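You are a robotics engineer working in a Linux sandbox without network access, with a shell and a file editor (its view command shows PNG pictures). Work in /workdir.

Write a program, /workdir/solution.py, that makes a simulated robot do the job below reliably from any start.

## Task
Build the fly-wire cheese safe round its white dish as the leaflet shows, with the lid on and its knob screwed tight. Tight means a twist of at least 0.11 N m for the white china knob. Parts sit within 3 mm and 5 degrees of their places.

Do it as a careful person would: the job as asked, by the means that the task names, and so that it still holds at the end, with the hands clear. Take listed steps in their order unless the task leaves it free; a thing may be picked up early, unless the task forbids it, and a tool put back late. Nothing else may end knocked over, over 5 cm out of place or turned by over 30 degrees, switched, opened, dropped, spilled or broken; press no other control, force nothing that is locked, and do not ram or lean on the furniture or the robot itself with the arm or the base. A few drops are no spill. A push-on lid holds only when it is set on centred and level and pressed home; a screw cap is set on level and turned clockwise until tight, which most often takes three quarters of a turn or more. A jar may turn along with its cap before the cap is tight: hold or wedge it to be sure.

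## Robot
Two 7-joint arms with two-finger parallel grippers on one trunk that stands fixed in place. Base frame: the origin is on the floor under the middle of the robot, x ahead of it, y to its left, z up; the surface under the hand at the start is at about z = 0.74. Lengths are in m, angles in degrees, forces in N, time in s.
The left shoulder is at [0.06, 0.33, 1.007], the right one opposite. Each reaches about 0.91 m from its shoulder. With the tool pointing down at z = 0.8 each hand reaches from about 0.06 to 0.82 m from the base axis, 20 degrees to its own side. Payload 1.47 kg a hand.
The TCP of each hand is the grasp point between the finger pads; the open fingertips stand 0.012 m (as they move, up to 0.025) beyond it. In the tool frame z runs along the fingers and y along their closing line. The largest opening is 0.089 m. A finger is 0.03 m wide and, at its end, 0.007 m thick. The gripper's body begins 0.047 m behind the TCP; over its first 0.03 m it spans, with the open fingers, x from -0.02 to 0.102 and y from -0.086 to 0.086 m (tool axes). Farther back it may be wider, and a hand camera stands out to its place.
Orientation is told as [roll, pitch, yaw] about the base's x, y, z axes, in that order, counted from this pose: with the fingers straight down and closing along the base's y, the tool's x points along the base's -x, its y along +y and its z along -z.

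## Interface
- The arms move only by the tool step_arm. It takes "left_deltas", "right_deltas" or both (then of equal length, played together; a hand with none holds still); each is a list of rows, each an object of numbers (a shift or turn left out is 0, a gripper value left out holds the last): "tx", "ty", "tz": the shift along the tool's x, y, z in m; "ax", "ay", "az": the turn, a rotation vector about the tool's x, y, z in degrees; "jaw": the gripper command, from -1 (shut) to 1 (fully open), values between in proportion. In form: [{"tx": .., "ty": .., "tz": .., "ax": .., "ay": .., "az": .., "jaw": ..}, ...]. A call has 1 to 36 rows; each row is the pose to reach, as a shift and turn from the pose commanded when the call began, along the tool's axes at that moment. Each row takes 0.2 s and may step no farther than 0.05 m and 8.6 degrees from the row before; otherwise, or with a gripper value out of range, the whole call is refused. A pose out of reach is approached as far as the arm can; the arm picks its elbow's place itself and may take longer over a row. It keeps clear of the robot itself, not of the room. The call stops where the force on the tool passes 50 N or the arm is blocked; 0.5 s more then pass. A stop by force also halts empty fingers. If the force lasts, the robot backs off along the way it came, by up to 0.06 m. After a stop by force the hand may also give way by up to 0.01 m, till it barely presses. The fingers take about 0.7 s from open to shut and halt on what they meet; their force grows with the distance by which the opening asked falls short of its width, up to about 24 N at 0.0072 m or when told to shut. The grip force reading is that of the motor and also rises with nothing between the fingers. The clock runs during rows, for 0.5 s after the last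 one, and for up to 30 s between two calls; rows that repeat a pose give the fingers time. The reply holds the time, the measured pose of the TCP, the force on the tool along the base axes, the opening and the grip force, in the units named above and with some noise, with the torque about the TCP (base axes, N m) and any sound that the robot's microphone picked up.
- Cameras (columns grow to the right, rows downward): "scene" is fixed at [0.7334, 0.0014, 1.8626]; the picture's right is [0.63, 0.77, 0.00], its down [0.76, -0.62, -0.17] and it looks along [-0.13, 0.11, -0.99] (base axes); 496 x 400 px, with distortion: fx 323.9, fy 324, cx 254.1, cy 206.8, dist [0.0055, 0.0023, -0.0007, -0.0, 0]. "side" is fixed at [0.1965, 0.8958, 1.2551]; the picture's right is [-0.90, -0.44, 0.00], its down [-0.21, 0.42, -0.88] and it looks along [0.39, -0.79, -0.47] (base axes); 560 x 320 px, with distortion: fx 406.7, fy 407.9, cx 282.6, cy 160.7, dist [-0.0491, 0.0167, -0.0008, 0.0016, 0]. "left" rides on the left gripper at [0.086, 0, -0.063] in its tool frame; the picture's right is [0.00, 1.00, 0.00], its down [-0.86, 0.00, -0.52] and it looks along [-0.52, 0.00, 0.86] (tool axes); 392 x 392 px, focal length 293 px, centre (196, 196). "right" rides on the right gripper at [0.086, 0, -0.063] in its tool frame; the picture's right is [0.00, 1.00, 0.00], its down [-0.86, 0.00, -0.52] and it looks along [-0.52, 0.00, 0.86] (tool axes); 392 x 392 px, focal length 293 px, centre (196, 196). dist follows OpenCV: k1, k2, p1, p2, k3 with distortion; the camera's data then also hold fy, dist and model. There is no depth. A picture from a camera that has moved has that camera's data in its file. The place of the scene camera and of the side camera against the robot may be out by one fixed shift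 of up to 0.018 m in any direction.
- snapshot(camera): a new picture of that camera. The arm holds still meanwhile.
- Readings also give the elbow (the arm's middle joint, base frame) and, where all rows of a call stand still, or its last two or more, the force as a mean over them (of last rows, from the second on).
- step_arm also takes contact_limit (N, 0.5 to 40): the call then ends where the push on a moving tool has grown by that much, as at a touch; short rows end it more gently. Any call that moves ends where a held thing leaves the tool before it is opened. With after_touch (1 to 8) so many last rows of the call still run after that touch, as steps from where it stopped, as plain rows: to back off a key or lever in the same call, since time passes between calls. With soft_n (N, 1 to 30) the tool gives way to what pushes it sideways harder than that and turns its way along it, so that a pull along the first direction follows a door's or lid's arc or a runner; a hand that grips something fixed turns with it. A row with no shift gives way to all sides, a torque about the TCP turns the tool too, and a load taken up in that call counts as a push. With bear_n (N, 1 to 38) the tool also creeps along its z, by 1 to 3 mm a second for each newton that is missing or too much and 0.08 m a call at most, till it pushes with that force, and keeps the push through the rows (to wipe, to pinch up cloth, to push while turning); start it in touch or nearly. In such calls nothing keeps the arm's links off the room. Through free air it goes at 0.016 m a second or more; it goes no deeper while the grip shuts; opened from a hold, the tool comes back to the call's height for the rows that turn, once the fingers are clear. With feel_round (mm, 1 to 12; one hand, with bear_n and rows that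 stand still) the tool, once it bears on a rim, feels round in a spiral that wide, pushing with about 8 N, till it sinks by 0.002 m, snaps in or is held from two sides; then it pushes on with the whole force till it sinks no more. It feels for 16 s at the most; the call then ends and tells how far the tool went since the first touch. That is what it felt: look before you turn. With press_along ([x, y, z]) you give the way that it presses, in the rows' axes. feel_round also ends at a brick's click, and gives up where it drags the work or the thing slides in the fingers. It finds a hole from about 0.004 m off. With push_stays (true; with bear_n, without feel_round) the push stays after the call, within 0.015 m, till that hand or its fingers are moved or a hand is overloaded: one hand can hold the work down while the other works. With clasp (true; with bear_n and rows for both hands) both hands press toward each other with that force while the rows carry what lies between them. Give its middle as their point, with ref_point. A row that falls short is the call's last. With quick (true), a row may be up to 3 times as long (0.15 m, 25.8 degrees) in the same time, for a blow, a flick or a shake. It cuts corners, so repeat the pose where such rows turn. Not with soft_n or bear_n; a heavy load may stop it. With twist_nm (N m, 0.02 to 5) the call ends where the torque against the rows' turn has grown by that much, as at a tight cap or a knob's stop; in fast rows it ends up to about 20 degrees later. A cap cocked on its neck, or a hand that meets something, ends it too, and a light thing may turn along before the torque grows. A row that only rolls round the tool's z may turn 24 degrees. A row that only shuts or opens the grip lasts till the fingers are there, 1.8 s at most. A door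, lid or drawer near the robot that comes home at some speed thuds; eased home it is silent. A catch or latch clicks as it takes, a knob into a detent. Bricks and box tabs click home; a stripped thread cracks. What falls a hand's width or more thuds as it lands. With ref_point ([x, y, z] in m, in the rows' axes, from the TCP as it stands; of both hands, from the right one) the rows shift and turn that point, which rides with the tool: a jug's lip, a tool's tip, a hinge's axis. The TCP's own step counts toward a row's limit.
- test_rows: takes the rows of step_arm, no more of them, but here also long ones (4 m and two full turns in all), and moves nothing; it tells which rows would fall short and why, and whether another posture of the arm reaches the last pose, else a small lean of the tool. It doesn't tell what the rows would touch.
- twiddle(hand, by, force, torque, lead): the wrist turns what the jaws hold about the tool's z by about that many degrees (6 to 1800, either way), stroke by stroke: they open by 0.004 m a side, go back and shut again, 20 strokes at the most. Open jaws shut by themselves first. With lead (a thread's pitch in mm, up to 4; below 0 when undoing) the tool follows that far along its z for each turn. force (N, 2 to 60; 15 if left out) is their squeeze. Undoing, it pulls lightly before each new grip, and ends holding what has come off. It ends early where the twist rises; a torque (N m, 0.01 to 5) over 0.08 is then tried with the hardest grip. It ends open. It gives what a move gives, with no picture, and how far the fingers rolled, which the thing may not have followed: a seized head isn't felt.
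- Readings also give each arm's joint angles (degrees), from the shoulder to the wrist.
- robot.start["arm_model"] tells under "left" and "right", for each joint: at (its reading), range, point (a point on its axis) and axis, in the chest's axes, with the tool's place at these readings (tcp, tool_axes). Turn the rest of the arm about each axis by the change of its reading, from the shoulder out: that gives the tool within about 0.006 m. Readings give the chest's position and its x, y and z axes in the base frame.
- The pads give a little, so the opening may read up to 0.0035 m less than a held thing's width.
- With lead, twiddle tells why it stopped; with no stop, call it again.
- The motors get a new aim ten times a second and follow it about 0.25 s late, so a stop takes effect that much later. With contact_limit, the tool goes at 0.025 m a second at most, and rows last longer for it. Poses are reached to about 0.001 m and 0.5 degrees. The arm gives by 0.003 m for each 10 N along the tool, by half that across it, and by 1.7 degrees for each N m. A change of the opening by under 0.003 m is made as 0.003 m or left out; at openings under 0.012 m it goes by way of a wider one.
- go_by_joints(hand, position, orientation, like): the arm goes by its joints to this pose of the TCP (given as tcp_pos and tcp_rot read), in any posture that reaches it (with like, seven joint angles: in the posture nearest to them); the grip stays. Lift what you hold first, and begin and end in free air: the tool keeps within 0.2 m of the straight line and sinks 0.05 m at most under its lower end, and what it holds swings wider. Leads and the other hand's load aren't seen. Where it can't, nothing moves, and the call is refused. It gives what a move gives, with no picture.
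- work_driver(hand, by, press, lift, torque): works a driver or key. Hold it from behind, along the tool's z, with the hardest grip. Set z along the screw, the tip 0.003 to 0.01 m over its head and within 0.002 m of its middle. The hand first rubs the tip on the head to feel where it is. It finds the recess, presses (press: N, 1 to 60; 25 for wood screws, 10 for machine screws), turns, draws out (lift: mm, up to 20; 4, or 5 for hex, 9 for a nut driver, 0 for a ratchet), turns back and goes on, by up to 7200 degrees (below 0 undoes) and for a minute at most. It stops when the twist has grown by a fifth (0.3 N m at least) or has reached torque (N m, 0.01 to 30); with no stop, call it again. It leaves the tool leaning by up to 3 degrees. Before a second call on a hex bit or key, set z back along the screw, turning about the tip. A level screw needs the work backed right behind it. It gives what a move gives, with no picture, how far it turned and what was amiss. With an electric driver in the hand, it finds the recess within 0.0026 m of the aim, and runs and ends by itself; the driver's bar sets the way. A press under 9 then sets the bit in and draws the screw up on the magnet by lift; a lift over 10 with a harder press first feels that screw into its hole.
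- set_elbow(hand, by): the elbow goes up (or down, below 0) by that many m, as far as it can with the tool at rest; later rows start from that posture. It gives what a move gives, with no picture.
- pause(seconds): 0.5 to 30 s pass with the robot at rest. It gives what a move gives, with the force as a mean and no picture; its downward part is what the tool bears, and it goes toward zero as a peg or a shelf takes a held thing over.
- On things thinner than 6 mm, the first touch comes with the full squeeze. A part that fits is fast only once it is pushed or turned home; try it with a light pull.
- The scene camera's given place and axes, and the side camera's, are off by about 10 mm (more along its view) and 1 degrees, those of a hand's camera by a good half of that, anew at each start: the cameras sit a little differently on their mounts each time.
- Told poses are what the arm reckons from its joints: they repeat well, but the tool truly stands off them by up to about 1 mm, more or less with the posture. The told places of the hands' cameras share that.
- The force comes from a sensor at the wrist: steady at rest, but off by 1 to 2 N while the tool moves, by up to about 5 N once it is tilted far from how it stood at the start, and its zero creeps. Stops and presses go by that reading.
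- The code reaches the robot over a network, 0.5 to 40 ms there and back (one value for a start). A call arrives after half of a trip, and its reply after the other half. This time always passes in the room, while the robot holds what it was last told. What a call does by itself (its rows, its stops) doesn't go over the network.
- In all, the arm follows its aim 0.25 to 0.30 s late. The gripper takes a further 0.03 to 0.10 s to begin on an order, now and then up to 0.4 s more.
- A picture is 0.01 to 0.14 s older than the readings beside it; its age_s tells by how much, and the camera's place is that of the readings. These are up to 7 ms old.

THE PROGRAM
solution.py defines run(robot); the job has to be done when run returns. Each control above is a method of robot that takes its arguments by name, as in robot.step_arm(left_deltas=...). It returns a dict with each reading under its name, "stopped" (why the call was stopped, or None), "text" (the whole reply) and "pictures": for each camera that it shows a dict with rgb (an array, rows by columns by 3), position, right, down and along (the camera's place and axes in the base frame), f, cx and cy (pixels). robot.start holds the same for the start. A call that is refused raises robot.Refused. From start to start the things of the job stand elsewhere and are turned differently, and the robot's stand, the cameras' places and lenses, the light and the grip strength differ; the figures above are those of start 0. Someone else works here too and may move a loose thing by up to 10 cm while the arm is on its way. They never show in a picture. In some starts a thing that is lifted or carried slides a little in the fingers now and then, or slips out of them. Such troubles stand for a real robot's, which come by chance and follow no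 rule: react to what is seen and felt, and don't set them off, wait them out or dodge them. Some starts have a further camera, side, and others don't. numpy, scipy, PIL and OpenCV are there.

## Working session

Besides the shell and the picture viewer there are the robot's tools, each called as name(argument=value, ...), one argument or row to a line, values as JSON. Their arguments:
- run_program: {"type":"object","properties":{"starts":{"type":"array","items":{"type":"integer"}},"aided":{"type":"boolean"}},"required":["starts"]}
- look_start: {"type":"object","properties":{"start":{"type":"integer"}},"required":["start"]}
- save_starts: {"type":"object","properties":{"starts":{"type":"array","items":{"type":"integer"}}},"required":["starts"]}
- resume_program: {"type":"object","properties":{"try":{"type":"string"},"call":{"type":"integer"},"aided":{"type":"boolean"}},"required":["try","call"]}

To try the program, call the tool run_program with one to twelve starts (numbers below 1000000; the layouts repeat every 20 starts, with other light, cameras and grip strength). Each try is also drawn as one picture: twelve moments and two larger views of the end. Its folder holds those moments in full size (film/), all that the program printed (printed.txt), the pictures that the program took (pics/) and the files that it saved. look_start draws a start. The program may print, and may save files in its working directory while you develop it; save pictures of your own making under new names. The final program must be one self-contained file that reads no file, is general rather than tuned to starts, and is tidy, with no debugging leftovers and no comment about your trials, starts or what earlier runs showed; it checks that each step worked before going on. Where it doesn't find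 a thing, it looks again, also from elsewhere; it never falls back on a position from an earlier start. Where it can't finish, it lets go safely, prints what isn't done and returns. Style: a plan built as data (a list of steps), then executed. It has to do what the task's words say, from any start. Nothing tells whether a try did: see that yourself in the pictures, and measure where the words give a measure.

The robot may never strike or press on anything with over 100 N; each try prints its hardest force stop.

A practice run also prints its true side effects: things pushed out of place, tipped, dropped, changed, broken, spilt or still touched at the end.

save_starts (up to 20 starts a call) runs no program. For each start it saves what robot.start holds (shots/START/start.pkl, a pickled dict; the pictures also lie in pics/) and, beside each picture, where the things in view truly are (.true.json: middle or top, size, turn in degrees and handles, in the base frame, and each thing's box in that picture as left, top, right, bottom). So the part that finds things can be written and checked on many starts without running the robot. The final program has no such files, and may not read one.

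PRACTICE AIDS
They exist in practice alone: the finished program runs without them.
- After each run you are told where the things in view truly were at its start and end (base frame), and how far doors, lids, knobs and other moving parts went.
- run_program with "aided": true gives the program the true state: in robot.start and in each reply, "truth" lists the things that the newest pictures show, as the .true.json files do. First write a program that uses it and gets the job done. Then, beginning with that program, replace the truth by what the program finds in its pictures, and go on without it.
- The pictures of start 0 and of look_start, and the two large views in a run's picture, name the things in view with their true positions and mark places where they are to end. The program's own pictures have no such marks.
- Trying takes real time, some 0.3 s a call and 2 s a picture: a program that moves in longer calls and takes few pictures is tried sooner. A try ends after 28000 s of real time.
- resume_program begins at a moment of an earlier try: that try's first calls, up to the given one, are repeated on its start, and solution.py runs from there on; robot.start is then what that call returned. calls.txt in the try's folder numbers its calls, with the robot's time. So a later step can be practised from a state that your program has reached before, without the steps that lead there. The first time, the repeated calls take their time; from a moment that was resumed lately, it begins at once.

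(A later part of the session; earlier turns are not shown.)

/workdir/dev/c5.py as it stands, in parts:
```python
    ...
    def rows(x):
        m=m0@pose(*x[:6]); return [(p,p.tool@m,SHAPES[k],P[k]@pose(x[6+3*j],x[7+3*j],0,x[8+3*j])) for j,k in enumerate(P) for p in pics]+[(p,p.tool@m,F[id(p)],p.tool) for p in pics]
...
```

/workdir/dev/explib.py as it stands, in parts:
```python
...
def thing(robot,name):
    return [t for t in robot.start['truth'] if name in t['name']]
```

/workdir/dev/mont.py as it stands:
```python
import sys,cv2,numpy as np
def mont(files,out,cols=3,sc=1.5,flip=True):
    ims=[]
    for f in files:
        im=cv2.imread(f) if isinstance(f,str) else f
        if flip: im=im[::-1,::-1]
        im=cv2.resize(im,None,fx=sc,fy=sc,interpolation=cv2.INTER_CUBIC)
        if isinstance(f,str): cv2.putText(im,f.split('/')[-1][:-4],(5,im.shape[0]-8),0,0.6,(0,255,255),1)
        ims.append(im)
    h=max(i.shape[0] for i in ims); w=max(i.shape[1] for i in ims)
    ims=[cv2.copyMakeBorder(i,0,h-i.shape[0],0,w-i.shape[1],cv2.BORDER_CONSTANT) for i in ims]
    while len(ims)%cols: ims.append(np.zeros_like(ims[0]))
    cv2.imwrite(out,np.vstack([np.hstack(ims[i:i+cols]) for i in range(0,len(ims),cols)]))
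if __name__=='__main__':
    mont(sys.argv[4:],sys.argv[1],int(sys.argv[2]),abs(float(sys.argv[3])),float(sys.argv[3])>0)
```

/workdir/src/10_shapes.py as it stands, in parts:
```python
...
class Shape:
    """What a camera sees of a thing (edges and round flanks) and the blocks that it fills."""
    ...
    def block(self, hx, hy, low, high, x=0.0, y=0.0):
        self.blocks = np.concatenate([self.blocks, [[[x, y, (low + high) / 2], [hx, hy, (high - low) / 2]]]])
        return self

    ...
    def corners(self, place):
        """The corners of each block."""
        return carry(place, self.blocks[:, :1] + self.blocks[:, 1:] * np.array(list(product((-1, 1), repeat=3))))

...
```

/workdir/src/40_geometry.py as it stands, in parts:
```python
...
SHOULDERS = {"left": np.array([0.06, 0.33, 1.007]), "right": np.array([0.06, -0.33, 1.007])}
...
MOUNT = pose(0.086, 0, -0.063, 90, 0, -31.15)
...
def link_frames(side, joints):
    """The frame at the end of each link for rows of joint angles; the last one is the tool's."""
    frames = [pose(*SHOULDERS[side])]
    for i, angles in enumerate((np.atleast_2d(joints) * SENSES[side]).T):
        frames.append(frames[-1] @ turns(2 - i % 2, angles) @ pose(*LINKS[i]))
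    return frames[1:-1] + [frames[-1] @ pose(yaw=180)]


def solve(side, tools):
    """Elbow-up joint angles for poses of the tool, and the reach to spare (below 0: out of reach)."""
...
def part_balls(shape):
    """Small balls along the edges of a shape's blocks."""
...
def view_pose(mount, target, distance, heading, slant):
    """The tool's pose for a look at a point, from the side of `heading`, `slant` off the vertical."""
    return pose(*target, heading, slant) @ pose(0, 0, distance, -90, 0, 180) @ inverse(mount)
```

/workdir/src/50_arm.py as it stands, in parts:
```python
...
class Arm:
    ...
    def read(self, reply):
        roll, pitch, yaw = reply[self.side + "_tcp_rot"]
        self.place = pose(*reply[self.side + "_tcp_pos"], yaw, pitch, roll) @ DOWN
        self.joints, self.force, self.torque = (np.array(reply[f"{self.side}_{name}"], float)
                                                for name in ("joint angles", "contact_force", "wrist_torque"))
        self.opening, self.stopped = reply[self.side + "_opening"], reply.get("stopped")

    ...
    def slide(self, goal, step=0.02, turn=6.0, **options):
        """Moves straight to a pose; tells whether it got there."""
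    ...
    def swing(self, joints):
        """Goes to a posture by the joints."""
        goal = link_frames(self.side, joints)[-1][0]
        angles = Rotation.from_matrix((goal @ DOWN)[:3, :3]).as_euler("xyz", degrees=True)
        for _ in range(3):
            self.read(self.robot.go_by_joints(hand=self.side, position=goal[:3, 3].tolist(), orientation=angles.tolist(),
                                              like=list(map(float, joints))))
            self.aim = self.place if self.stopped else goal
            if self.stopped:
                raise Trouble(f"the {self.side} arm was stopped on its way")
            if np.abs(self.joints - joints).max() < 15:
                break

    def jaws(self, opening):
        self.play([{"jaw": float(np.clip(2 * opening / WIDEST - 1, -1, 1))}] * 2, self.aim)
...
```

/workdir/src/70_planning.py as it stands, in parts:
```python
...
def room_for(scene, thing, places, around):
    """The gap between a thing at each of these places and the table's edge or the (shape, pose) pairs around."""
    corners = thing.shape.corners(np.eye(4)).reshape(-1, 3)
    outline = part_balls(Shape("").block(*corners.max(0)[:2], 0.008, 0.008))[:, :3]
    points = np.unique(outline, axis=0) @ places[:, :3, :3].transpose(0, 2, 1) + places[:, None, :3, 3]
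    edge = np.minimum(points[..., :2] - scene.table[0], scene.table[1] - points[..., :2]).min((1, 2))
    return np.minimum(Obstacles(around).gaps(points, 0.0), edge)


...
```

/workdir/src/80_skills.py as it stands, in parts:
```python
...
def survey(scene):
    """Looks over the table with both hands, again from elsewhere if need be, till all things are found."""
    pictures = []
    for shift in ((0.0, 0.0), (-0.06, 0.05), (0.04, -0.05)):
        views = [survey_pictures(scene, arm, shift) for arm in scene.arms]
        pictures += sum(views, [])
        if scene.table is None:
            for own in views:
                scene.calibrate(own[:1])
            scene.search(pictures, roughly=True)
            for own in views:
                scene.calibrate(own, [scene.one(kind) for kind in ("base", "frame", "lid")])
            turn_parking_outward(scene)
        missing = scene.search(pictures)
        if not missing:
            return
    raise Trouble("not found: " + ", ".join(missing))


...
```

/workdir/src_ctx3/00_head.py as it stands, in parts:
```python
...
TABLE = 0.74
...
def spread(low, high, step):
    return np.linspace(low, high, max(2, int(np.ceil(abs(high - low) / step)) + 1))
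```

```bash
cd /workdir && cat dev/dbg.py dev/build.sh dev/lib.py dev/v.py dev/mock.py; ls runs | tail -20
```

```text
import pickle, time
np.set_printoptions(precision=1, suppress=True, linewidth=200)
DBG = dict(n=0, t=0, truth={}, log=open('log.txt', 'w', buffering=1))
def say(*a): print(f"{DBG['t']:.0f}", *a, file=DBG['log'])
def p6(m): return np.r_[m[:3, 3] * 1e3, Rotation.from_matrix(m[:3, :3]).as_rotvec(degrees=True)]
_read = Arm.read
def read(self, r):
    _read(self, r); DBG['t'] = r['time']; self.reply = r
    snd = [l for l in r.get('text', '').split('\n') if 'sound' in l or 'heard' in l]
    if self.stopped or snd: say('   stop', self.side[0], str(self.stopped)[:70], self.place[:3, 3] * 1e3, 'F', self.force, *snd)
Arm.read = read
_look = Scene.look
def look(self, arm):
    p = _look(self, arm); DBG['n'] += 1; p.n = DBG['n']
    st = dict(rgb=p.rgb, f=p.focal, cx=p.centre[0] + .5, cy=p.centre[1] + .5, side=arm.side, tool=p.tool, opening=arm.opening, mount=arm.mount,
              things=[(t.kind, self.things.index(t.holder) if isinstance(t.holder, Thing) else t.holder and t.holder.side, t.local) for t in self.things])
    st['rgb'] = cv2.imencode('.png', p.rgb)[1]; pickle.dump(st, open(f"p{p.n:03d}.pkl", 'wb')); return p
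Scene.look = look
_measure = Scene.measure
def measure(self, pictures, thing, doubt, pivot=None, search=True):
    f = _measure(self, pictures, thing, doubt, pivot, search); d = np.asarray(doubt, float); x = np.zeros(6); x[d > 0] = f.x
    if thing.kind != 'leaflet': say(f"   p{pictures[0].n} {thing.kind}{'@hand' if isinstance(thing.holder, Arm) else ''} {f.support:.2f}/{f.count}", (x * [1e3, 1e3, 1e3, 1, 1, 1])[d > 0],
        *([' '.join(f'{s:.1f}' for s, n in f.shares if n > 5)] if len(pictures) == 1 and len(f.shares) > 1 else []))
    return f
Scene.measure = measure
def traced(name, after=lambda r, *a: ''):
    fn = globals()[name]
    def w(*a, **k):
        try: r = fn(*a, **k)
        except Exception as e: say(' ', name, 'RAISED', repr(e)[:200]); raise
        say(' ', name, after(r, *a)); return r
    globals()[name] = w
traced('take', lambda r, sc, t, c: f"{t.kind} {r[0].side} tilt {180 - lean_of(r[1]):.0f} w={r[0].opening * 1e3:.1f} at {t.place[:2, 3] * 1e3} q={r[0].joints.round()}")
traced('lower', lambda r, arm, t, goal, e: f"above {r * 1e3:.1f} err {p6(inverse(goal) @ t.place)} F {arm.force}")
traced('shove', lambda r, sc, h, place: f"{h.root.kind} miss {p6(inverse(place) @ h.root.place)}")
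traced('tighten', lambda r, arm: f"{r} wrist {arm.wrist:.0f} T {arm.torque * 100}")
traced('insert'); traced('check_seated'); traced('survey')
_roll = Arm.roll
def roll(self, *a, **k):
    r = _roll(self, *a, **k); say('   roll', round(a[0]), r, f'wrist {self.wrist:.0f} z {self.place[2, 3] * 1e3:.1f} w {self.opening * 1e3:.1f}', 'F', self.force, 'T', self.torque * 100); return r
Arm.roll = roll
_bear = Arm.bear
def bear(self, *a, **k):
    _bear(self, *a, **k); say('   bear', a, k, self.place[:3, 3] * 1e3, self.force)
Arm.bear = bear
def announce(title, action):
    def w(*a): say('==', title); return action(*a)
    return globals()['survey'] if action.__name__ == 'survey' else w
PLAN = [(t, announce(t, a), *r) for t, a, *r in PLAN]
#!/bin/bash
# usage: build.sh [experiment file]
cd /workdir; python3 - "$@" <<'PY'
import glob,sys,re
parts=[open(f).read().strip('\n') for f in sorted(glob.glob('src/*.py'))]+[open(f).read().strip('\n') for f in sys.argv[1:]]
open('solution.py','w').write('\n\n\n'.join(parts)+'\n')
PY
python3 -m py_compile solution.py && wc -l solution.py
import glob,pickle,json,sys,time,types
for _f in sorted(glob.glob('/workdir/src/*.py')): exec(compile(open(_f).read(),_f,'exec'))
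from mont import mont
np.set_printoptions(precision=4,suppress=True,linewidth=170)
def fake_robot(r): return types.SimpleNamespace(start=r)
def oldpic(f,arm):
    r=pickle.load(open('/workdir/runs/'+f+'.pkl','rb')); arm.read(r['last'])
    return Picture(r['pictures'][arm.side],arm)
def draw(fit,S=3,crop=True,gamma=0.75,size=620):
    ims={}
    for pic,px,n,_ in fit.lines():
        if id(pic) not in ims: ims[id(pic)]=[cv2.resize((255*(pic.rgb[:,:,::-1]/255.)**gamma).astype(np.uint8),None,fx=S,fy=S,interpolation=cv2.INTER_CUBIC),[]]
        im,al=ims[id(pic)]; al+=list(px)
        for p in px: cv2.circle(im,tuple(int(v) for v in np.round((p+.5)*S-.5)),1,(0,0,255),-1)
    out=[]
    for im,al in ims.values():
        if crop and al:
            lo=np.maximum((np.min(al,0)-12)*S,0).astype(int); hi=((np.max(al,0)+12)*S).astype(int); im=im[lo[1]:hi[1],lo[0]:hi[0]]
        f=min(1,size/max(im.shape)); out.append(cv2.resize(im,None,fx=f,fy=f,interpolation=cv2.INTER_AREA))
    return out
def sheet(ims,out='/workdir/pics/a.png',cols=4,H=480):
    rows=[]
    for i in range(0,len(ims),cols):
        r=np.zeros((H,cols*H,3),np.uint8)
        for j,im in enumerate(ims[i:i+cols]):
            s=H/max(im.shape[:2]); im=cv2.resize(im,None,fx=s,fy=s,interpolation=cv2.INTER_AREA)[:H,:H]; r[:im.shape[0],j*H:j*H+im.shape[1]]=im
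        rows.append(r)
    cv2.imwrite(out,np.vstack(rows))
def rdir(s): return f"{'014' if s<10 else '015'}_start{s}"
def startof(s): return pickle.load(open(f'/workdir/runs/{rdir(s)}/start.pkl','rb'))
def kind_of(n): return ('post_rack' if n=='post rack' else 'panel_rack' if n=='panel rack' else 'post' if 'post' in n else 'panel' if 'panel' in n else 'base' if 'base' in n else 'frame' if 'frame' in n else 'lid' if 'lid' in n else 'dish' if 'dish' in n else 'knob' if 'knob' in n else n)
def truth(s):
    out={}
    for t in startof(s)['truth']: out.setdefault(kind_of(t['name']),[]).append(pose(*t['centre'][:2],TABLE,t.get('yaw',0)))
    return out
def load(run,n):
    d=glob.glob(f'/workdir/runs/{run}*')[0]; st=pickle.load(open(f'{d}/p{n:03d}.pkl','rb'))
    sc=Scene(fake_robot(startof(0))); arms={a.side:a for a in sc.arms}; arm=arms[st['side']]
    arm.place,arm.opening,arm.mount=st['tool'],st['opening'],st['mount']
    for t,(k,h,l) in zip(sc.things,st['things']): t.holder=sc.things[h] if isinstance(h,int) else h and arms[h]; t.local=l
    st['rgb']=cv2.imdecode(st['rgb'],1)
    return sc,arm,Picture(st,arm,sc.group(arm))
def overlay(sc,pic,things=None,S=3,crop=False,size=900):
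    things=things or [t for t in sc.things if t.root.local is not None and t.kind!='leaflet']
    f=Fit.__new__(Fit); f.layout=lambda x:[(pic,pic.camera,*p) for p in pairs(things)]; f.doubt=np.ones(1); f.x=np.zeros(1); f.cover=sc.cover([pic],things)
    return draw(f,S=S,crop=crop,size=size)[0]
from lib import *
# v.py run n n n ...   (n may end in h: crop to the held thing)
ims=[]
for a in sys.argv[2:]:
    sc,arm,pic=load(sys.argv[1],int(a.rstrip('hr')))
    ims.append(cv2.resize(pic.rgb[:,:,::-1],None,fx=2,fy=2,interpolation=cv2.INTER_CUBIC) if a.endswith('r') else overlay(sc,pic,sc.group(arm),S=6,crop=True) if a.endswith('h') else overlay(sc,pic))
sheet(ims,cols=min(3,len(ims)),H=640 if len(ims)<4 else 560)
"""Kinematic mock: the planner on the surveyed layouts, with perfect sight."""
from lib import *
import lib
SC=pickle.load(open('scenes.pkl','rb'))
class Refused(Exception): pass
def setq(a,q): a.joints=np.array(q,float); a.place=a.aim=link_frames(a.side,a.joints)[-1][0]
def play(a,rows,goal,**o):
    if 'jaw' in rows[0]:
        w=(rows[0]['jaw']+1)/2*WIDEST; a.opening=w if w>0 else CUR['width']; return True
    if len(rows)>1 and set(rows[0])=={'az','tz'}:
        a.joints=a.joints+np.eye(7)[6]*SENSES[a.side][6]*rows[-1]['az']; a.place=a.aim=goal; CUR['turn']+=rows[-1]['az']>200; return CUR['turn']<9 or bool(a.joints.__setitem__(6,0))
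    a.torque=np.array([0,0,.3])
    q,sp=solve(a.side,goal)
    if sp[0]<0: LOG.append(f'UNREACH{sp[0]:.3f}')
    if np.abs(q[0]-a.joints).max()>60 and CUR['turn']==0: LOG.append('JUMP')
    a.joints=q[0]; a.place=a.aim=goal; return True
def swing(a,q):
    sc=CUR['scene']; g=sc.obstacles(a).gaps(*arm_balls(a.side,np.linspace(a.joints,q,30),sc.riders(a)))
    if g.min()<0.008: LOG.append(f'<gap {g.min()*1e3:.0f} at {g.argmin()} {a.place[:3,3].round(2)}->{link_frames(a.side,q)[-1][0,:3,3].round(2)}>')
    CUR['gap']=min(CUR['gap'],g.min()); CUR['n']+=1; setq(a,q)
Arm.play=play; Arm.swing=swing
lib.observe=lambda *a:None; lib.measure_in_hand=lambda *a:None; lib.check_seated=lambda *a:None; lib.survey=lambda *a:None
def grooves(scene,pic,post):
    T=min(CUR['T']['post'],key=lambda p:np.linalg.norm((p-post.place)[:2,3])); k=round((yaw_of(T)-yaw_of(post.place))/90); post.local=post.local@pose(yaw=90*k)
lib.find_grooves=grooves
_take=lib.take
def take(scene,thing,chooser):
    CUR['width']=HANDLING[thing.kind].width; last=[]
    def ch(): last[:]=chooser(); return last
    arm,grip=_take(scene,thing,ch); t=180-lean_of(grip)
    LOG.append(f"{thing.kind[:2]}{arm.side[0].upper()}{last[0]:.1f}"+(f"/{t:.0f}" if t>1 and thing.kind!='dish' else '')); return arm,grip
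lib.take=take
_sh=lib.shove
def shove(scene,h,place):
    d=(place-h.root.place)[:2,3]*100; LOG.append(f"[{d[0]:.0f},{d[1]:.0f},{(yaw_of(place)-yaw_of(h.root.place)+180)%360-180:.0f}]"); _sh(scene,h,place)
lib.shove=shove
def lower(arm,thing,goal,entry):
    arm.slide(shifted(arm.aim,(goal[2,3]-thing.place[2,3])*UP)); return 0
lib.lower=lower
LOG=[];CUR={}
def go(s,change=None):
    r=fake_robot(startof(s)); r.Refused=Refused; sc=Scene(r); LOG.clear(); CUR.update(scene=sc,gap=1,n=0,T=truth(s),turn=0); t0=time.time()
    for k,p in SC[s]['places'].items(): sc.one(k).local=p; sc.homes[sc.one(k)]=p
    sc.table,sc.wall=SC[s]['table'],SC[s]['wall']; turn_parking_outward(sc)
    for a in sc.arms: setq(a,a.parking)
    if change: change(sc)
    for title,action,*args in PLAN[1:]:
        try: action(sc,*args)
        except Trouble as e: LOG.append(f'FAIL {title}: {e}'); break
    print(s,f"park{sc.arms[1].parking[0]:.0f}",*LOG,f"gap {CUR['gap']*1e3:.0f} n{CUR['n']} {time.time()-t0:.0f}s",flush=True); return sc
if __name__=='__main__':
    for s in map(int,sys.argv[1:]) if sys.argv[1:] else range(20): go(s)
014_start4
014_start5
014_start6
014_start7
014_start8
014_start9
015_start10
015_start11
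015_start12
015_start13
015_start14
015_start15
015_start16
015_start17
015_start18
015_start19
016_start3
017_start21
017_start23
017_start32
```

```bash
cd /workdir && ls runs/017_start32 | head -20; cat runs/017_start32/printed.txt; grep -v '^[0-9]*    p[0-9]' runs/017_start32/log.txt | cut -c1-220 | head -120
```

```text
calls.txt
film
film.png
log.txt
p001.pkl
p002.pkl
p003.pkl
p004.pkl
p005.pkl
p006.pkl
p007.pkl
p008.pkl
p009.pkl
p010.pkl
p011.pkl
p012.pkl
p013.pkl
p014.pkl
p015.pkl
p016.pkl
set the base within reach: the frame is not where it was
slide panel 1 into the grooves: it found no way there; nothing moved
slide panel 1 into the grooves: a place is out of the left arm's reach
slide panel 1 into the grooves: a place is out of the left arm's reach
Not done: slide panel 1 into the grooves; slide panel 2 into the grooves; slide panel 3 into the grooves; slide panel 4 into the grooves; set the top frame on the pegs; put the lid on; set the knob on its stud; screw the knob tight; take the hands clear
34   survey 
34 == bring the panels within reach
34 == set the base within reach
49   take RAISED Trouble('the frame is not where it was')
80   survey 
80 == set the base within reach
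96   take frame right tilt 0 w=25.0 at [466.4 -92.2] q=[ 24.  29.   2. 114.  -1.  38. -60.]
103    stop r stopped in row 6 (right hand): the force on the tool changed by as muc [ 546.4 -497.6  779.1] F [-0.6  0.1  0.9]
104    stop r stopped in row 3 (right hand): the force on the tool changed by as muc [ 546.9 -497.3  779. ] F [-0.4  0.5  1.1]
104   lower above 12.1 err [-0.4  0.7 12.1  0.2  0.5 -0. ] F [-0.4  0.5  1.1]
116   take base right tilt 0 w=59.7 at [ 684.9 -131.6] q=[22. 55.  1. 66. -0. 59. 27.]
129   shove base miss [ 0.6 -1.4  0.   0.   0.  -0. ]
129 == put the dish into the recess
142   take dish left tilt 20 w=7.0 at [674.9 325. ] q=[-11.  53.   2.  68.  17.  70. -37.]
154    stop l stopped in row 7 (left hand): the force on the tool changed by as much [545.8 -69.4 797.6] F [0.3 0.  0.4]
154   lower above -0.2 err [-0.2 -0.  -0.2 -0.2  0.1 -0.2] F [0.3 0.  0.4]
154   insert 
158   check_seated 
158 == stand post 1 in the base
170   take post right tilt 0 w=19.9 at [439.7 211.8] q=[ 55.  44.   0.  70.   0.  66. -55.]
187    stop r stopped in row 3 (right hand): the force on the tool changed by as muc [ 591.1 -190.7  865.9] F [-1.2 -0.2  1. ]
187   lower above -0.4 err [ 0.2 -0.5 -0.4 -0.1  0.2  0. ] F [-1.2 -0.2  1. ]
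187   insert 
191   check_seated 
191 == stand post 2 in the base
210   take post left tilt 0 w=19.9 at [458.1 161.2] q=[ 20.   1.   3. 134.  -0.  45. -47.]
225    stop l stopped in row 6 (left hand): the force on the tool changed by as much [604.2 -44.  881.4] F [-0.4 -0.1  0.1]
226    stop l stopped in row 3 (left hand): the force on the tool changed by as much [604.1 -44.1 881.3] F [-0.7  0.1  0.2]
226   lower above 13.5 err [-0.3  0.2 13.5  0.1  0.  -0.1] F [-0.7  0.1  0.2]
229    stop l stopped in row 8 (left hand): it sank and bears again, or is held from [604.9 -45.1 866.6] F [-0.5 -0.4  0.7]
229    bear (8,) {'feel_round': 3} [604.9 -45.1 866.6] [-0.5 -0.4  0.7]
229   insert 
233   check_seated 
233 == stand post 3 in the base
246   take post left tilt 0 w=19.9 at [476.8 110.4] q=[ 23.   8.   5. 125.  -1.  47. -42.]
259    stop l stopped in row 5 (left hand): the force on the tool changed by as much [ 448.7 -178.   882.3] F [-0.2  0.1  0.4]
260    stop l stopped in row 3 (left hand): the force on the tool changed by as much [ 448.4 -178.1  881.6] F [-0.2  0.3  0. ]
260   lower above 13.9 err [-0.5 -0.6 13.9 -0.  -0.  -0.1] F [-0.2  0.3  0. ]
278    bear (8,) {'feel_round': 3} [ 450.  -177.6  866.7] [-2.9  0.   8.9]
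278   insert 
283   check_seated 
283 == stand post 4 in the base
298   take post left tilt 0 w=19.9 at [495.2  59.9] q=[ 32.  15.   0. 116.  -0.  49.  52.]
310    stop l stopped in row 5 (left hand): the force on the tool changed by as much [460.  -33.5 880.5] F [-0.1 -0.2 -0.4]
312    stop l stopped in row 3 (left hand): the force on the tool changed by as much [460.1 -33.9 865.9] F [ 0.3 -0.1  0.3]
312   lower above -0.6 err [ 0.7  0.3 -0.6  0.2 -0.1 -0. ] F [ 0.3 -0.1  0.3]
312   insert 
316   check_seated 
316 == see that the panels are still within reach
316 == slide panel 1 into the grooves
329   take panel left tilt 15 w=5.9 at [627.5 115. ] q=[ 24.  42.   1.  74. -12.  74. -42.]
332   insert RAISED Refused('it found no way there; nothing moved')
414   survey RAISED Trouble("a place is out of the left arm's reach")
493   survey RAISED Trouble("a place is out of the left arm's reach")
```

```bash
cd /workdir && cat runs/017_start21/printed.txt; grep -v '^[0-9]*    p[0-9]' runs/017_start21/log.txt | cut -c1-200 | tail -90
```

```text
slide panel 2 into the grooves: it found no way there; nothing moved
The cheese safe is built and its knob is tight.
195    stop l stopped in row 3 (left hand): the force on the tool changed by as much [ 494.  -114.   866.5] F [-0.3  0.1  0.7]
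195   lower above -0.3 err [-0.2 -0.3 -0.3 -0.1 -0.   0.1] F [-0.3  0.1  0.7]
195   insert 
199   check_seated 
199 == stand post 4 in the base
214   take post left tilt 0 w=20.0 at [499.9 150.7] q=[ 20.   9.   2. 124.  -0.  47.  36.]
228    stop l stopped in row 3 (left hand): the force on the tool changed by as much [491.3  30.8 865.9] F [-0.3  0.   0.9]
228   lower above -0.6 err [ 0.3 -0.1 -0.6  0.1 -0.1 -0.2] F [-0.3  0.   0.9]
228   insert 
232   check_seated 
232 == see that the panels are still within reach
232 == slide panel 1 into the grooves
242   take panel left tilt 15 w=6.0 at [592.1 176. ] q=[ 10.  21.   2. 112.  20.  45.  95.]
260    stop l stopped in row 25 (left hand): the force on the tool changed by as muc [635.9 -38.8 868. ] F [0.3 0.1 0.9]
260   lower above -0.2 err [-0.8  0.3 -0.2  0.1  0.2 -0.1] F [0.3 0.1 0.9]
260   insert 
264   check_seated 
264 == slide panel 2 into the grooves
274   take panel left tilt 15 w=6.0 at [637.7 181.7] q=[  9.  28.   0. 100.  19.  49.  95.]
277   insert RAISED Refused('it found no way there; nothing moved')
305   survey 
305 == slide panel 2 into the grooves
327    stop l stopped in row 25 (left hand): the force on the tool changed by as muc [ 562.8 -113.7  867.4] F [-0.4 -0.3  1.1]
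327   lower above 0.1 err [ 0.  -0.1  0.1  0.1 -0.   0.2] F [-0.4 -0.3  1.1]
327   insert 
330   check_seated 
330 == slide panel 3 into the grooves
345   take panel left tilt 0 w=5.6 at [683.3 187. ] q=[ 14.  40.  -1.  80.   1.  61. 109.]
363    stop l stopped in row 25 (left hand): the force on the tool changed by as muc [564.1  30.5 868.8] F [0.  0.2 0.9]
363   lower above 1.5 err [-0.7 -0.2  1.5 -0.   0.   0.1] F [0.  0.2 0.9]
363   insert 
367   check_seated 
367 == slide panel 4 into the grooves
378   take panel left tilt 0 w=5.6 at [729.  192.2] q=[ 13.  51.  -2.  60.   2.  69. 108.]
392    stop l stopped in row 5 (left hand): the force on the tool changed by as much [492.8 -41.8 971.6] F [-0.2 -0.2  1. ]
393    stop l stopped in row 3 (left hand): the force on the tool changed by as much [492.9 -41.8 971.6] F [-0.2  0.1  1. ]
393   lower above 104.1 err [ -0.   -0.3 104.1   0.1  -0.    0.1] F [-0.2  0.1  1. ]
401    stop l stopped in row 4 (left hand): the force on the tool changed by as much [491.9 -41.5 971.4] F [0.  0.1 1.1]
402    stop l stopped in row 3 (left hand): the force on the tool changed by as much [492.1 -41.6 971.3] F [-0.3  0.2  1. ]
402   lower above 104.1 err [  0.1   0.2 104.1   0.1  -0.1   0.1] F [-0.3  0.2  1. ]
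417    stop l stopped in row 25 (left hand): the force on the tool changed by as muc [492.4 -42.2 868.3] F [0.  0.4 1.2]
417   lower above 1.2 err [-1.3 -0.4  1.2 -0.2  0.5  0.1] F [0.  0.4 1.2]
417   insert 
421   check_seated 
421 == set the top frame on the pegs
433   take frame right tilt 0 w=24.8 at [ 502.1 -279.9] q=[  4.  26.   1. 118.  -1.  36. 101.]
447    stop r stopped in row 2 (right hand): the force on the tool changed by as muc [638.6 -40.5 894.6] F [-0.2  0.   0.1]
447   lower above 0.6 err [ 1.1 -0.1  0.6 -0.1  0.2  0.1] F [-0.2  0.   0.1]
447   insert 
451   check_seated 
451 == put the lid on
463   take lid right tilt 0 w=24.0 at [ 762.  -353.9] q=[-3. 62.  2. 53. -2. 66. 22.]
476    stop r stopped in row 7 (right hand): the force on the tool changed by as muc [565.5 -41.6 914.9] F [-0.1  0.3  0.4]
476   lower above -0.2 err [ 0.2  0.1 -0.2 -0.  -0.1  0.1] F [-0.1  0.3  0.4]
476   insert 
480   check_seated 
480 == set the knob on its stud
492   take knob right tilt 0 w=31.6 at [ 726.1 -195. ] q=[ 12.  55.   0.  66.   0.  59. -48.]
504    stop r stopped in row 6 (right hand): the force on the tool changed by as muc [567.2 -38.8 947. ] F [ 0.  -0.1  0.4]
505    stop r stopped in row 3 (right hand): the force on the tool changed by as muc [567.4 -38.7 947. ] F [-0.2  0.1  0. ]
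505   lower above 3.1 err [ 0.1  0.5  3.1  0.1  0.1 -0. ] F [-0.2  0.1  0. ]
514    stop r stopped in row 6 (right hand): the force on the tool changed by as muc [566.9 -39.6 946.4] F [ 0.1 -0.2  0.7]
515    stop r stopped in row 3 (right hand): the force on the tool changed by as muc [566.9 -39.7 946.3] F [-0.1  0.1  0.4]
515   lower above 2.5 err [-0.2 -0.5  2.5 -0.  -0.2 -0. ] F [-0.1  0.1  0.4]
515   insert 
519   check_seated 
519 == screw the knob tight
533   take knob left tilt 0 w=31.6 at [565.7 -41.3] q=[ 36.  33.   1.  76.  -1.  71. 130.]
534    roll 90 False wrist -44 z 941.7 w 31.6 F [-0.7  0.4  3. ] T [4. 4. 3.]
538    roll 174 True wrist 120 z 941.3 w 31.6 F [-1.   0.6  4.2] T [4. 3. 3.]
543    roll -250 True wrist -116 z 938.9 w 42.0 F [-0.3  0.3  0.1] T [-3. -4. -1.]
552    roll 259 True wrist 115 z 939.0 w 30.8 F [-0.3  0.3  0.2] T [-8. -3.  2.]
556    roll -245 True wrist -116 z 938.1 w 41.6 F [-0.2  0.4  0. ] T [-4. -4.  0.]
567    roll 260 True wrist 116 z 938.3 w 31.6 F [-0.7 -0.1  0.3] T [-3. -5.  3.]
571    roll -246 True wrist -116 z 938.3 w 42.0 F [0.2 0.  0.3] T [1. 3. 0.]
580    roll 260 True wrist 116 z 937.6 w 31.6 F [-1.  -0.3  0.2] T [-2. -1.  1.]
584    roll -246 True wrist -117 z 936.9 w 42.0 F [-0.2  0.  -0.1] T [ 1. -3. -1.]
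593    roll 260 True wrist 116 z 936.5 w 31.6 F [-0.3  0.   0.2] T [-4.  4.  3.]
597    roll -246 True wrist -117 z 936.9 w 42.0 F [-0.1  0.5  0.3] T [-6. -2. -1.]
606    roll 259 True wrist 115 z 936.4 w 31.6 F [-0.6 -0.1  0.7] T [-4. -3.  2.]
610    roll -245 True wrist -116 z 935.2 w 42.0 F [-0.4  0.1  0. ] T [ 0. -6.  0.]
622    roll 259 True wrist 115 z 935.7 w 31.6 F [-0.7  0.3  0.7] T [-14. -18.   1.]
626    roll -245 True wrist -116 z 935.2 w 42.0 F [-0.7 -0.7  0.2] T [ 9. -9.  0.]
637    roll 260 True wrist 116 z 934.7 w 31.6 F [-0.7 -0.6  0.3] T [ -7. -10.   2.]
641    roll -246 True wrist -116 z 934.1 w 42.0 F [-0.3 -0.1  0.3] T [ 2. -4. -1.]
645    stop l stopped in row 8 (left hand): the torque grew by the amount asked; the [564.8 -41.1 934.5] F [-0.2  0.1  0.5]
645    roll 260 False wrist -71 z 934.5 w 31.2 F [-0.2  0.1  0.5] T [  3.   3. -13.]
657   tighten True wrist -55 T [ 0.  0. 18.]
661   check_seated 
661 == take the hands clear
```

View /workdir/runs/017_start32/film.png

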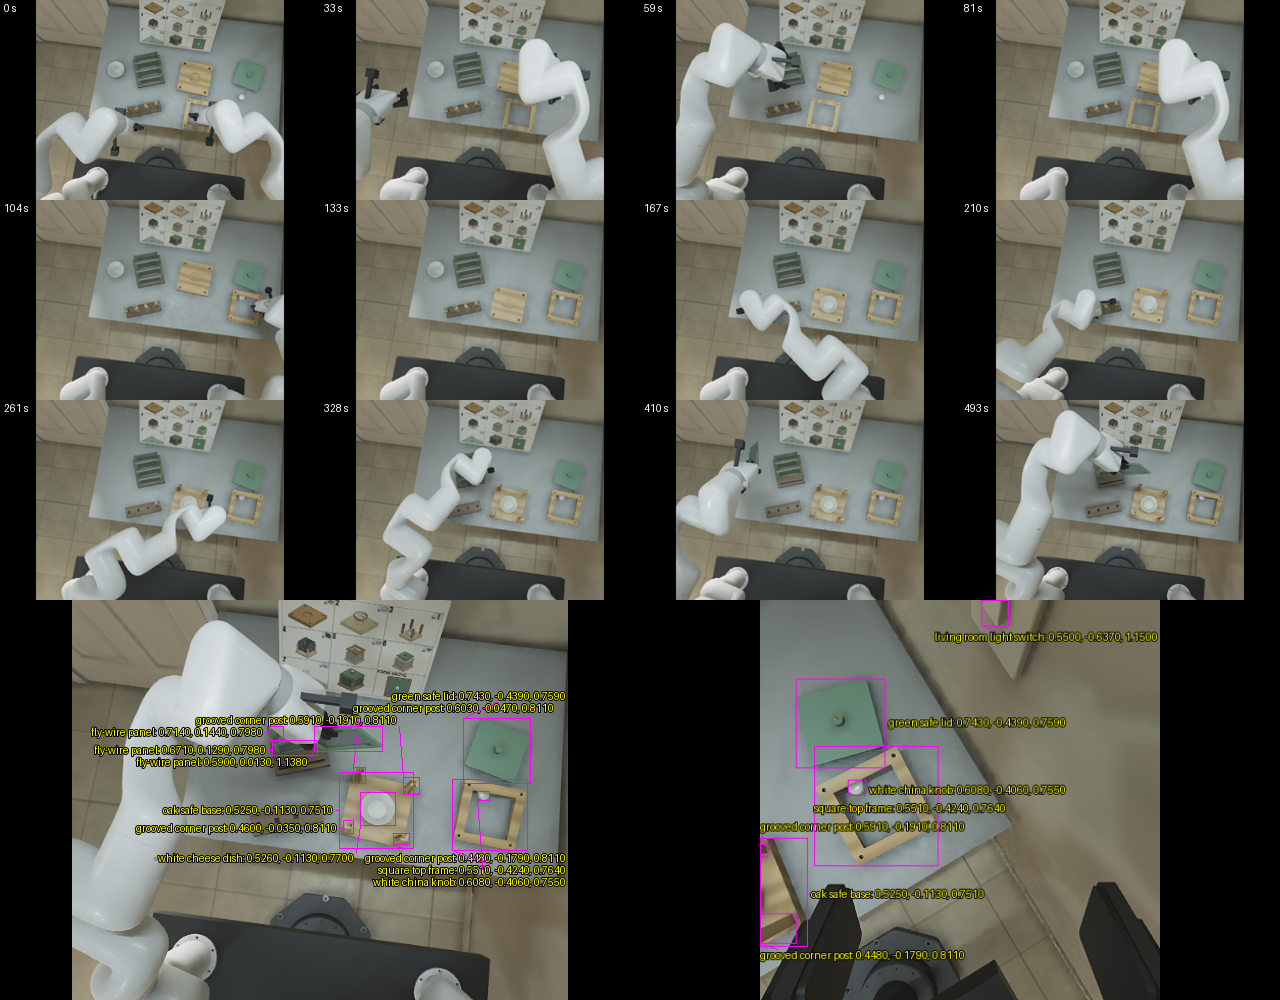

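```bash
cd /workdir && sed -n 1,200p runs/017_start32/log.txt | awk '$1>=34 && $1<=104' | cut -c1-160 | head -90; grep -n -i "refus\|no way" runs/017_start32/calls.txt | head; tail -5 runs/017_start32/calls.txt | cut -c1-300
```

```text
34    p4 base 0.99/497 [-1.4  0.4 -1.8]
34    p4 base 0.99/497 [-1.4  0.4 -1.8]
34    p4 frame 0.97/686 [-2.4  2.2  0.4]
34    p4 frame 0.97/686 [-2.4  2.2  0.4]
34    p4 lid 0.93/266 [0.2 1.4 0.4]
34    p4 lid 0.93/266 [0.2 1.4 0.4]
34    p1 panel_rack 0.89/1396 [ 1.7 -2.3  0.9]
34    p1 panel_rack 0.89/1396 [ 1.7 -2.3  0.9]
34    p1 post_rack 0.78/1330 [0.6 1.6 2. ]
34    p1 post_rack 0.78/1330 [0.6 1.6 2. ]
34    p1 dish 0.79/163 [-3.5  0.7 -0. ]
34    p1 dish 0.78/163 [-3.5  0.7 -0. ]
34    p4 knob 1.00/42 [ 1.1 -1.3  0. ]
34    p4 knob 1.00/42 [ 1.1 -1.3  0. ]
34   survey 
34 == bring the panels within reach
34 == set the base within reach
49    p7 frame 0.08/172 [ 0.6 -0.9  0.6]
49    p7 frame 0.14/155 [-4.1  0.   1.2]
49    p7 frame 0.23/173 [-14.  -25.1  -0.4]
49   take RAISED Trouble('the frame is not where it was')
80    p11 base 0.99/508 [ 0.5  0.3 -0. ]
80    p11 base 0.99/508 [ 0.5  0.3 -0. ]
80    p11 frame 0.17/690 [ 0.8 -0.6  1.4]
80    p11 frame 0.17/690 [ 0.8 -0.6  1.4]
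80    p11 frame 0.25/688 [-13.6  -4.2   0.1]
80    p8 frame 0.15/234 [0.9 3.1 0.9]
80    p8 frame 0.14/234 [ 0.3 -1.7  2.2]
80    p8 frame 0.28/236 [-12.8 -25.4  -0. ]
80    p11 lid 0.91/266 [ 0.6  0.6 -0.1]
80    p11 lid 0.92/266 [ 0.6  0.6 -0.1]
80    p8 panel_rack 0.87/1396 [ 0.1  0.1 -0. ]
80    p8 panel_rack 0.87/1396 [ 0.1  0.1 -0. ]
80    p8 post_rack 0.78/1331 [-0.1  0.2  0.1]
80    p8 post_rack 0.77/1331 [-0.1  0.2  0. ]
80    p8 dish 0.76/163 [ 0.2  0.2 -0. ]
80    p8 dish 0.76/163 [ 0.2  0.2 -0. ]
80    p11 knob 1.00/41 [0.8 0.5 0. ]
80    p11 knob 1.00/41 [0.8 0.5 0. ]
80    p11 frame 0.99/665 [ 0.4 -0.1 -3.3]
80    p11 frame 0.99/665 [ 0.4 -0.1 -3.3]
80   survey 
80 == set the base within reach
91    p14 frame 0.90/173 [ 0.1 -0.1  0.1]
91    p14 frame 0.90/173 [ 0.1 -0.1  0.1]
96   take frame right tilt 0 w=25.0 at [466.4 -92.2] q=[ 24.  29.   2. 114.  -1.  38. -60.]
103    stop r stopped in row 6 (right hand): the force on the tool changed by as muc [ 546.4 -497.6  779.1] F [-0.6  0.1  0.9]
104    stop r stopped in row 3 (right hand): the force on the tool changed by as muc [ 546.9 -497.3  779. ] F [-0.4  0.5  1.1]
104   lower above 12.1 err [-0.4  0.7 12.1  0.2  0.5 -0. ] F [-0.4  0.5  1.1]
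313 489.4 s pause
314 489.4 s snapshot
315 492.1 s go_by_joints
316 493.1 s pause
317 493.1 s snapshot
```

```bash
cd /workdir && awk '$2>=326 && $2<=336' runs/017_start32/calls.txt; awk '$2>=272 && $2<=281' runs/017_start21/calls.txt; grep -h '^32[0-9] ' runs/017_start32/log.txt | tail -4;  grep -h '^27[0-9] ' runs/017_start21/log.txt | tail -4; ls -la --time-style=full-iso runs/017_start*/log.txt runs/016*/log.txt solution.py
```

```text
218 327.8 s step_arm
219 328.9 s step_arm
220 330.6 s step_arm
221 332.4 s go_by_joints
222 334.8 s go_by_joints
223 335.8 s pause
224 335.8 s snapshot
197 272.7 s step_arm
198 273.8 s step_arm
199 275.6 s step_arm
200 277.1 s go_by_joints
201 279.7 s go_by_joints
202 280.7 s pause
203 280.7 s snapshot
324    p39 panel_rack 0.81/417 [ 0.5  0.1 -0.1] 1.0 0.9 0.7 0.7 0.9
324    p39 panel_rack 0.81/417 [ 0.5  0.1 -0.1] 1.0 0.9 0.7 0.7 0.9
329   take panel left tilt 15 w=5.9 at [627.5 115. ] q=[ 24.  42.   1.  74. -12.  74. -42.]
274   take panel left tilt 15 w=6.0 at [637.7 181.7] q=[  9.  28.   0. 100.  19.  49.  95.]
277   insert RAISED Refused('it found no way there; nothing moved')
-rw-r--r-- 1 agent agent 13772 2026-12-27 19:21:10.040339395 +0000 runs/016_start3/log.txt
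-rw-r--r-- 1 agent agent 22382 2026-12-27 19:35:33.020375794 +0000 runs/017_start21/log.txt
-rw-r--r-- 1 agent agent 22077 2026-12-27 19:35:15.708375063 +0000 runs/017_start23/log.txt
-rw-r--r-- 1 agent agent 16394 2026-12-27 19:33:27.121876105 +0000 runs/017_start32/log.txt
-rw-r--r-- 1 agent agent 74521 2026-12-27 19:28:40.870203152 +0000 solution.py
```

```bash
cd /workdir && cp -r src src_ctx4 && python3 - <<'EOF'
import re
def sub(f,a,b):
    s=open(f).read(); assert s.count(a)==1,(f,a,s.count(a)); open(f,'w').write(s.replace(a,b))
sub('src/70_planning.py','''    corners = thing.shape.corners(np.eye(4)).reshape(-1, 3)
    outline = part_balls(Shape("").block(*corners.max(0)[:2], 0.008, 0.008))[:, :3]
    points = np.unique(outline, axis=0) @ places[:, :3, :3].transpose(0, 2, 1) + places[:, None, :3, 3]
''','''    hx, hy, _ = thing.shape.corners(np.eye(4)).max((0, 1))
    footprint = np.array(list(product(spread(-hx, hx, 0.02), spread(-hy, hy, 0.02), [0.008])))
    points = footprint @ places[:, :3, :3].transpose(0, 2, 1) + places[:, None, :3, 3]
''')
sub('src/50_arm.py','''        """Goes to a posture by the joints."""''','''        """Goes to a posture by the joints or, where that is refused, along the same way in rows."""''')
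sub('src/50_arm.py','''            self.read(self.robot.go_by_joints(hand=self.side, position=goal[:3, 3].tolist(), orientation=angles.tolist(),
                                              like=list(map(float, joints))))
''','''            try:
                self.read(self.robot.go_by_joints(hand=self.side, position=goal[:3, 3].tolist(),
                                                  orientation=angles.tolist(), like=list(map(float, joints))))
            except self.robot.Refused:
                for tool in link_frames(self.side, np.linspace(self.joints, joints, 8))[-1][1:]:
                    self.slide(tool)
                    if self.stopped:
                        break
''')
EOF
cd dev && cat > t7.py <<'EOF'
from lib import *
for shift in ((0,0),(-.06,.05),(.04,-.05),(0,-.07),(-.02,-.07),(-.1,-.03)):
    for side in ('left','right'):
        out=np.sign(SHOULDERS[side][1])
        print(shift,side,[round(float(solve(side,view_pose(MOUNT,(x+shift[0],(y+shift[1])*out,TABLE),0.55,h*out,s))[1][0]),3) for x,y,h,s in ((0.6, 0.28, 0, -5), (0.55, 0.05, -90, 0), (0.55, 0.27, 90, 0))])
EOF
python3 t7.py; python3 mock.py 12 1
```

```text
(0, 0) left [0.227, 0.073, 0.029]
(0, 0) right [0.227, 0.073, 0.029]
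(-0.06, 0.05) left [0.263, 0.119, 0.084]
(-0.06, 0.05) right [0.263, 0.119, 0.084]
(0.04, -0.05) left [0.194, 0.035, -0.016]
(0.04, -0.05) right [0.194, 0.035, -0.016]
(0, -0.07) left [0.214, 0.06, 0.002]
(0, -0.07) right [0.214, 0.06, 0.002]
(-0.02, -0.07) left [0.226, 0.074, 0.014]
(-0.02, -0.07) right [0.226, 0.074, 0.014]
(-0.1, -0.03) left [0.273, 0.136, 0.076]
(-0.1, -0.03) right [0.273, 0.136, 0.076]
12 park-30 frR2.9 [-16,2,0] baR0.0 diL1.9 poR0.0 poL0.0 poL0.0 poL0.0 paL1.4/15 paL0.9/15 paL0.7 paL0.4/15 frR1.6 liR0.1 knR0.5 knL0.0 gap 15 n61 13s
1 park-10 [-10,-2,0] baL0.0 diL1.9 poL1.7/20 poL0.0 poL0.0 poL0.0 paL0.9/15 paL0.9/15 paL0.5 paL0.3 frR1.7 liR0.6/20 knR0.5 knL0.0 gap 15 n56 10s
```

```bash
cd /workdir && sed -i 's/for shift in ((0.0, 0.0), (-0.06, 0.05), (0.04, -0.05)):/for shift in ((0.0, 0.0), (-0.1, -0.03), (-0.02, 0.05)):/' src/80_skills.py && dev/build.sh dev/dbg.py
```

```text
1495 solution.py
```

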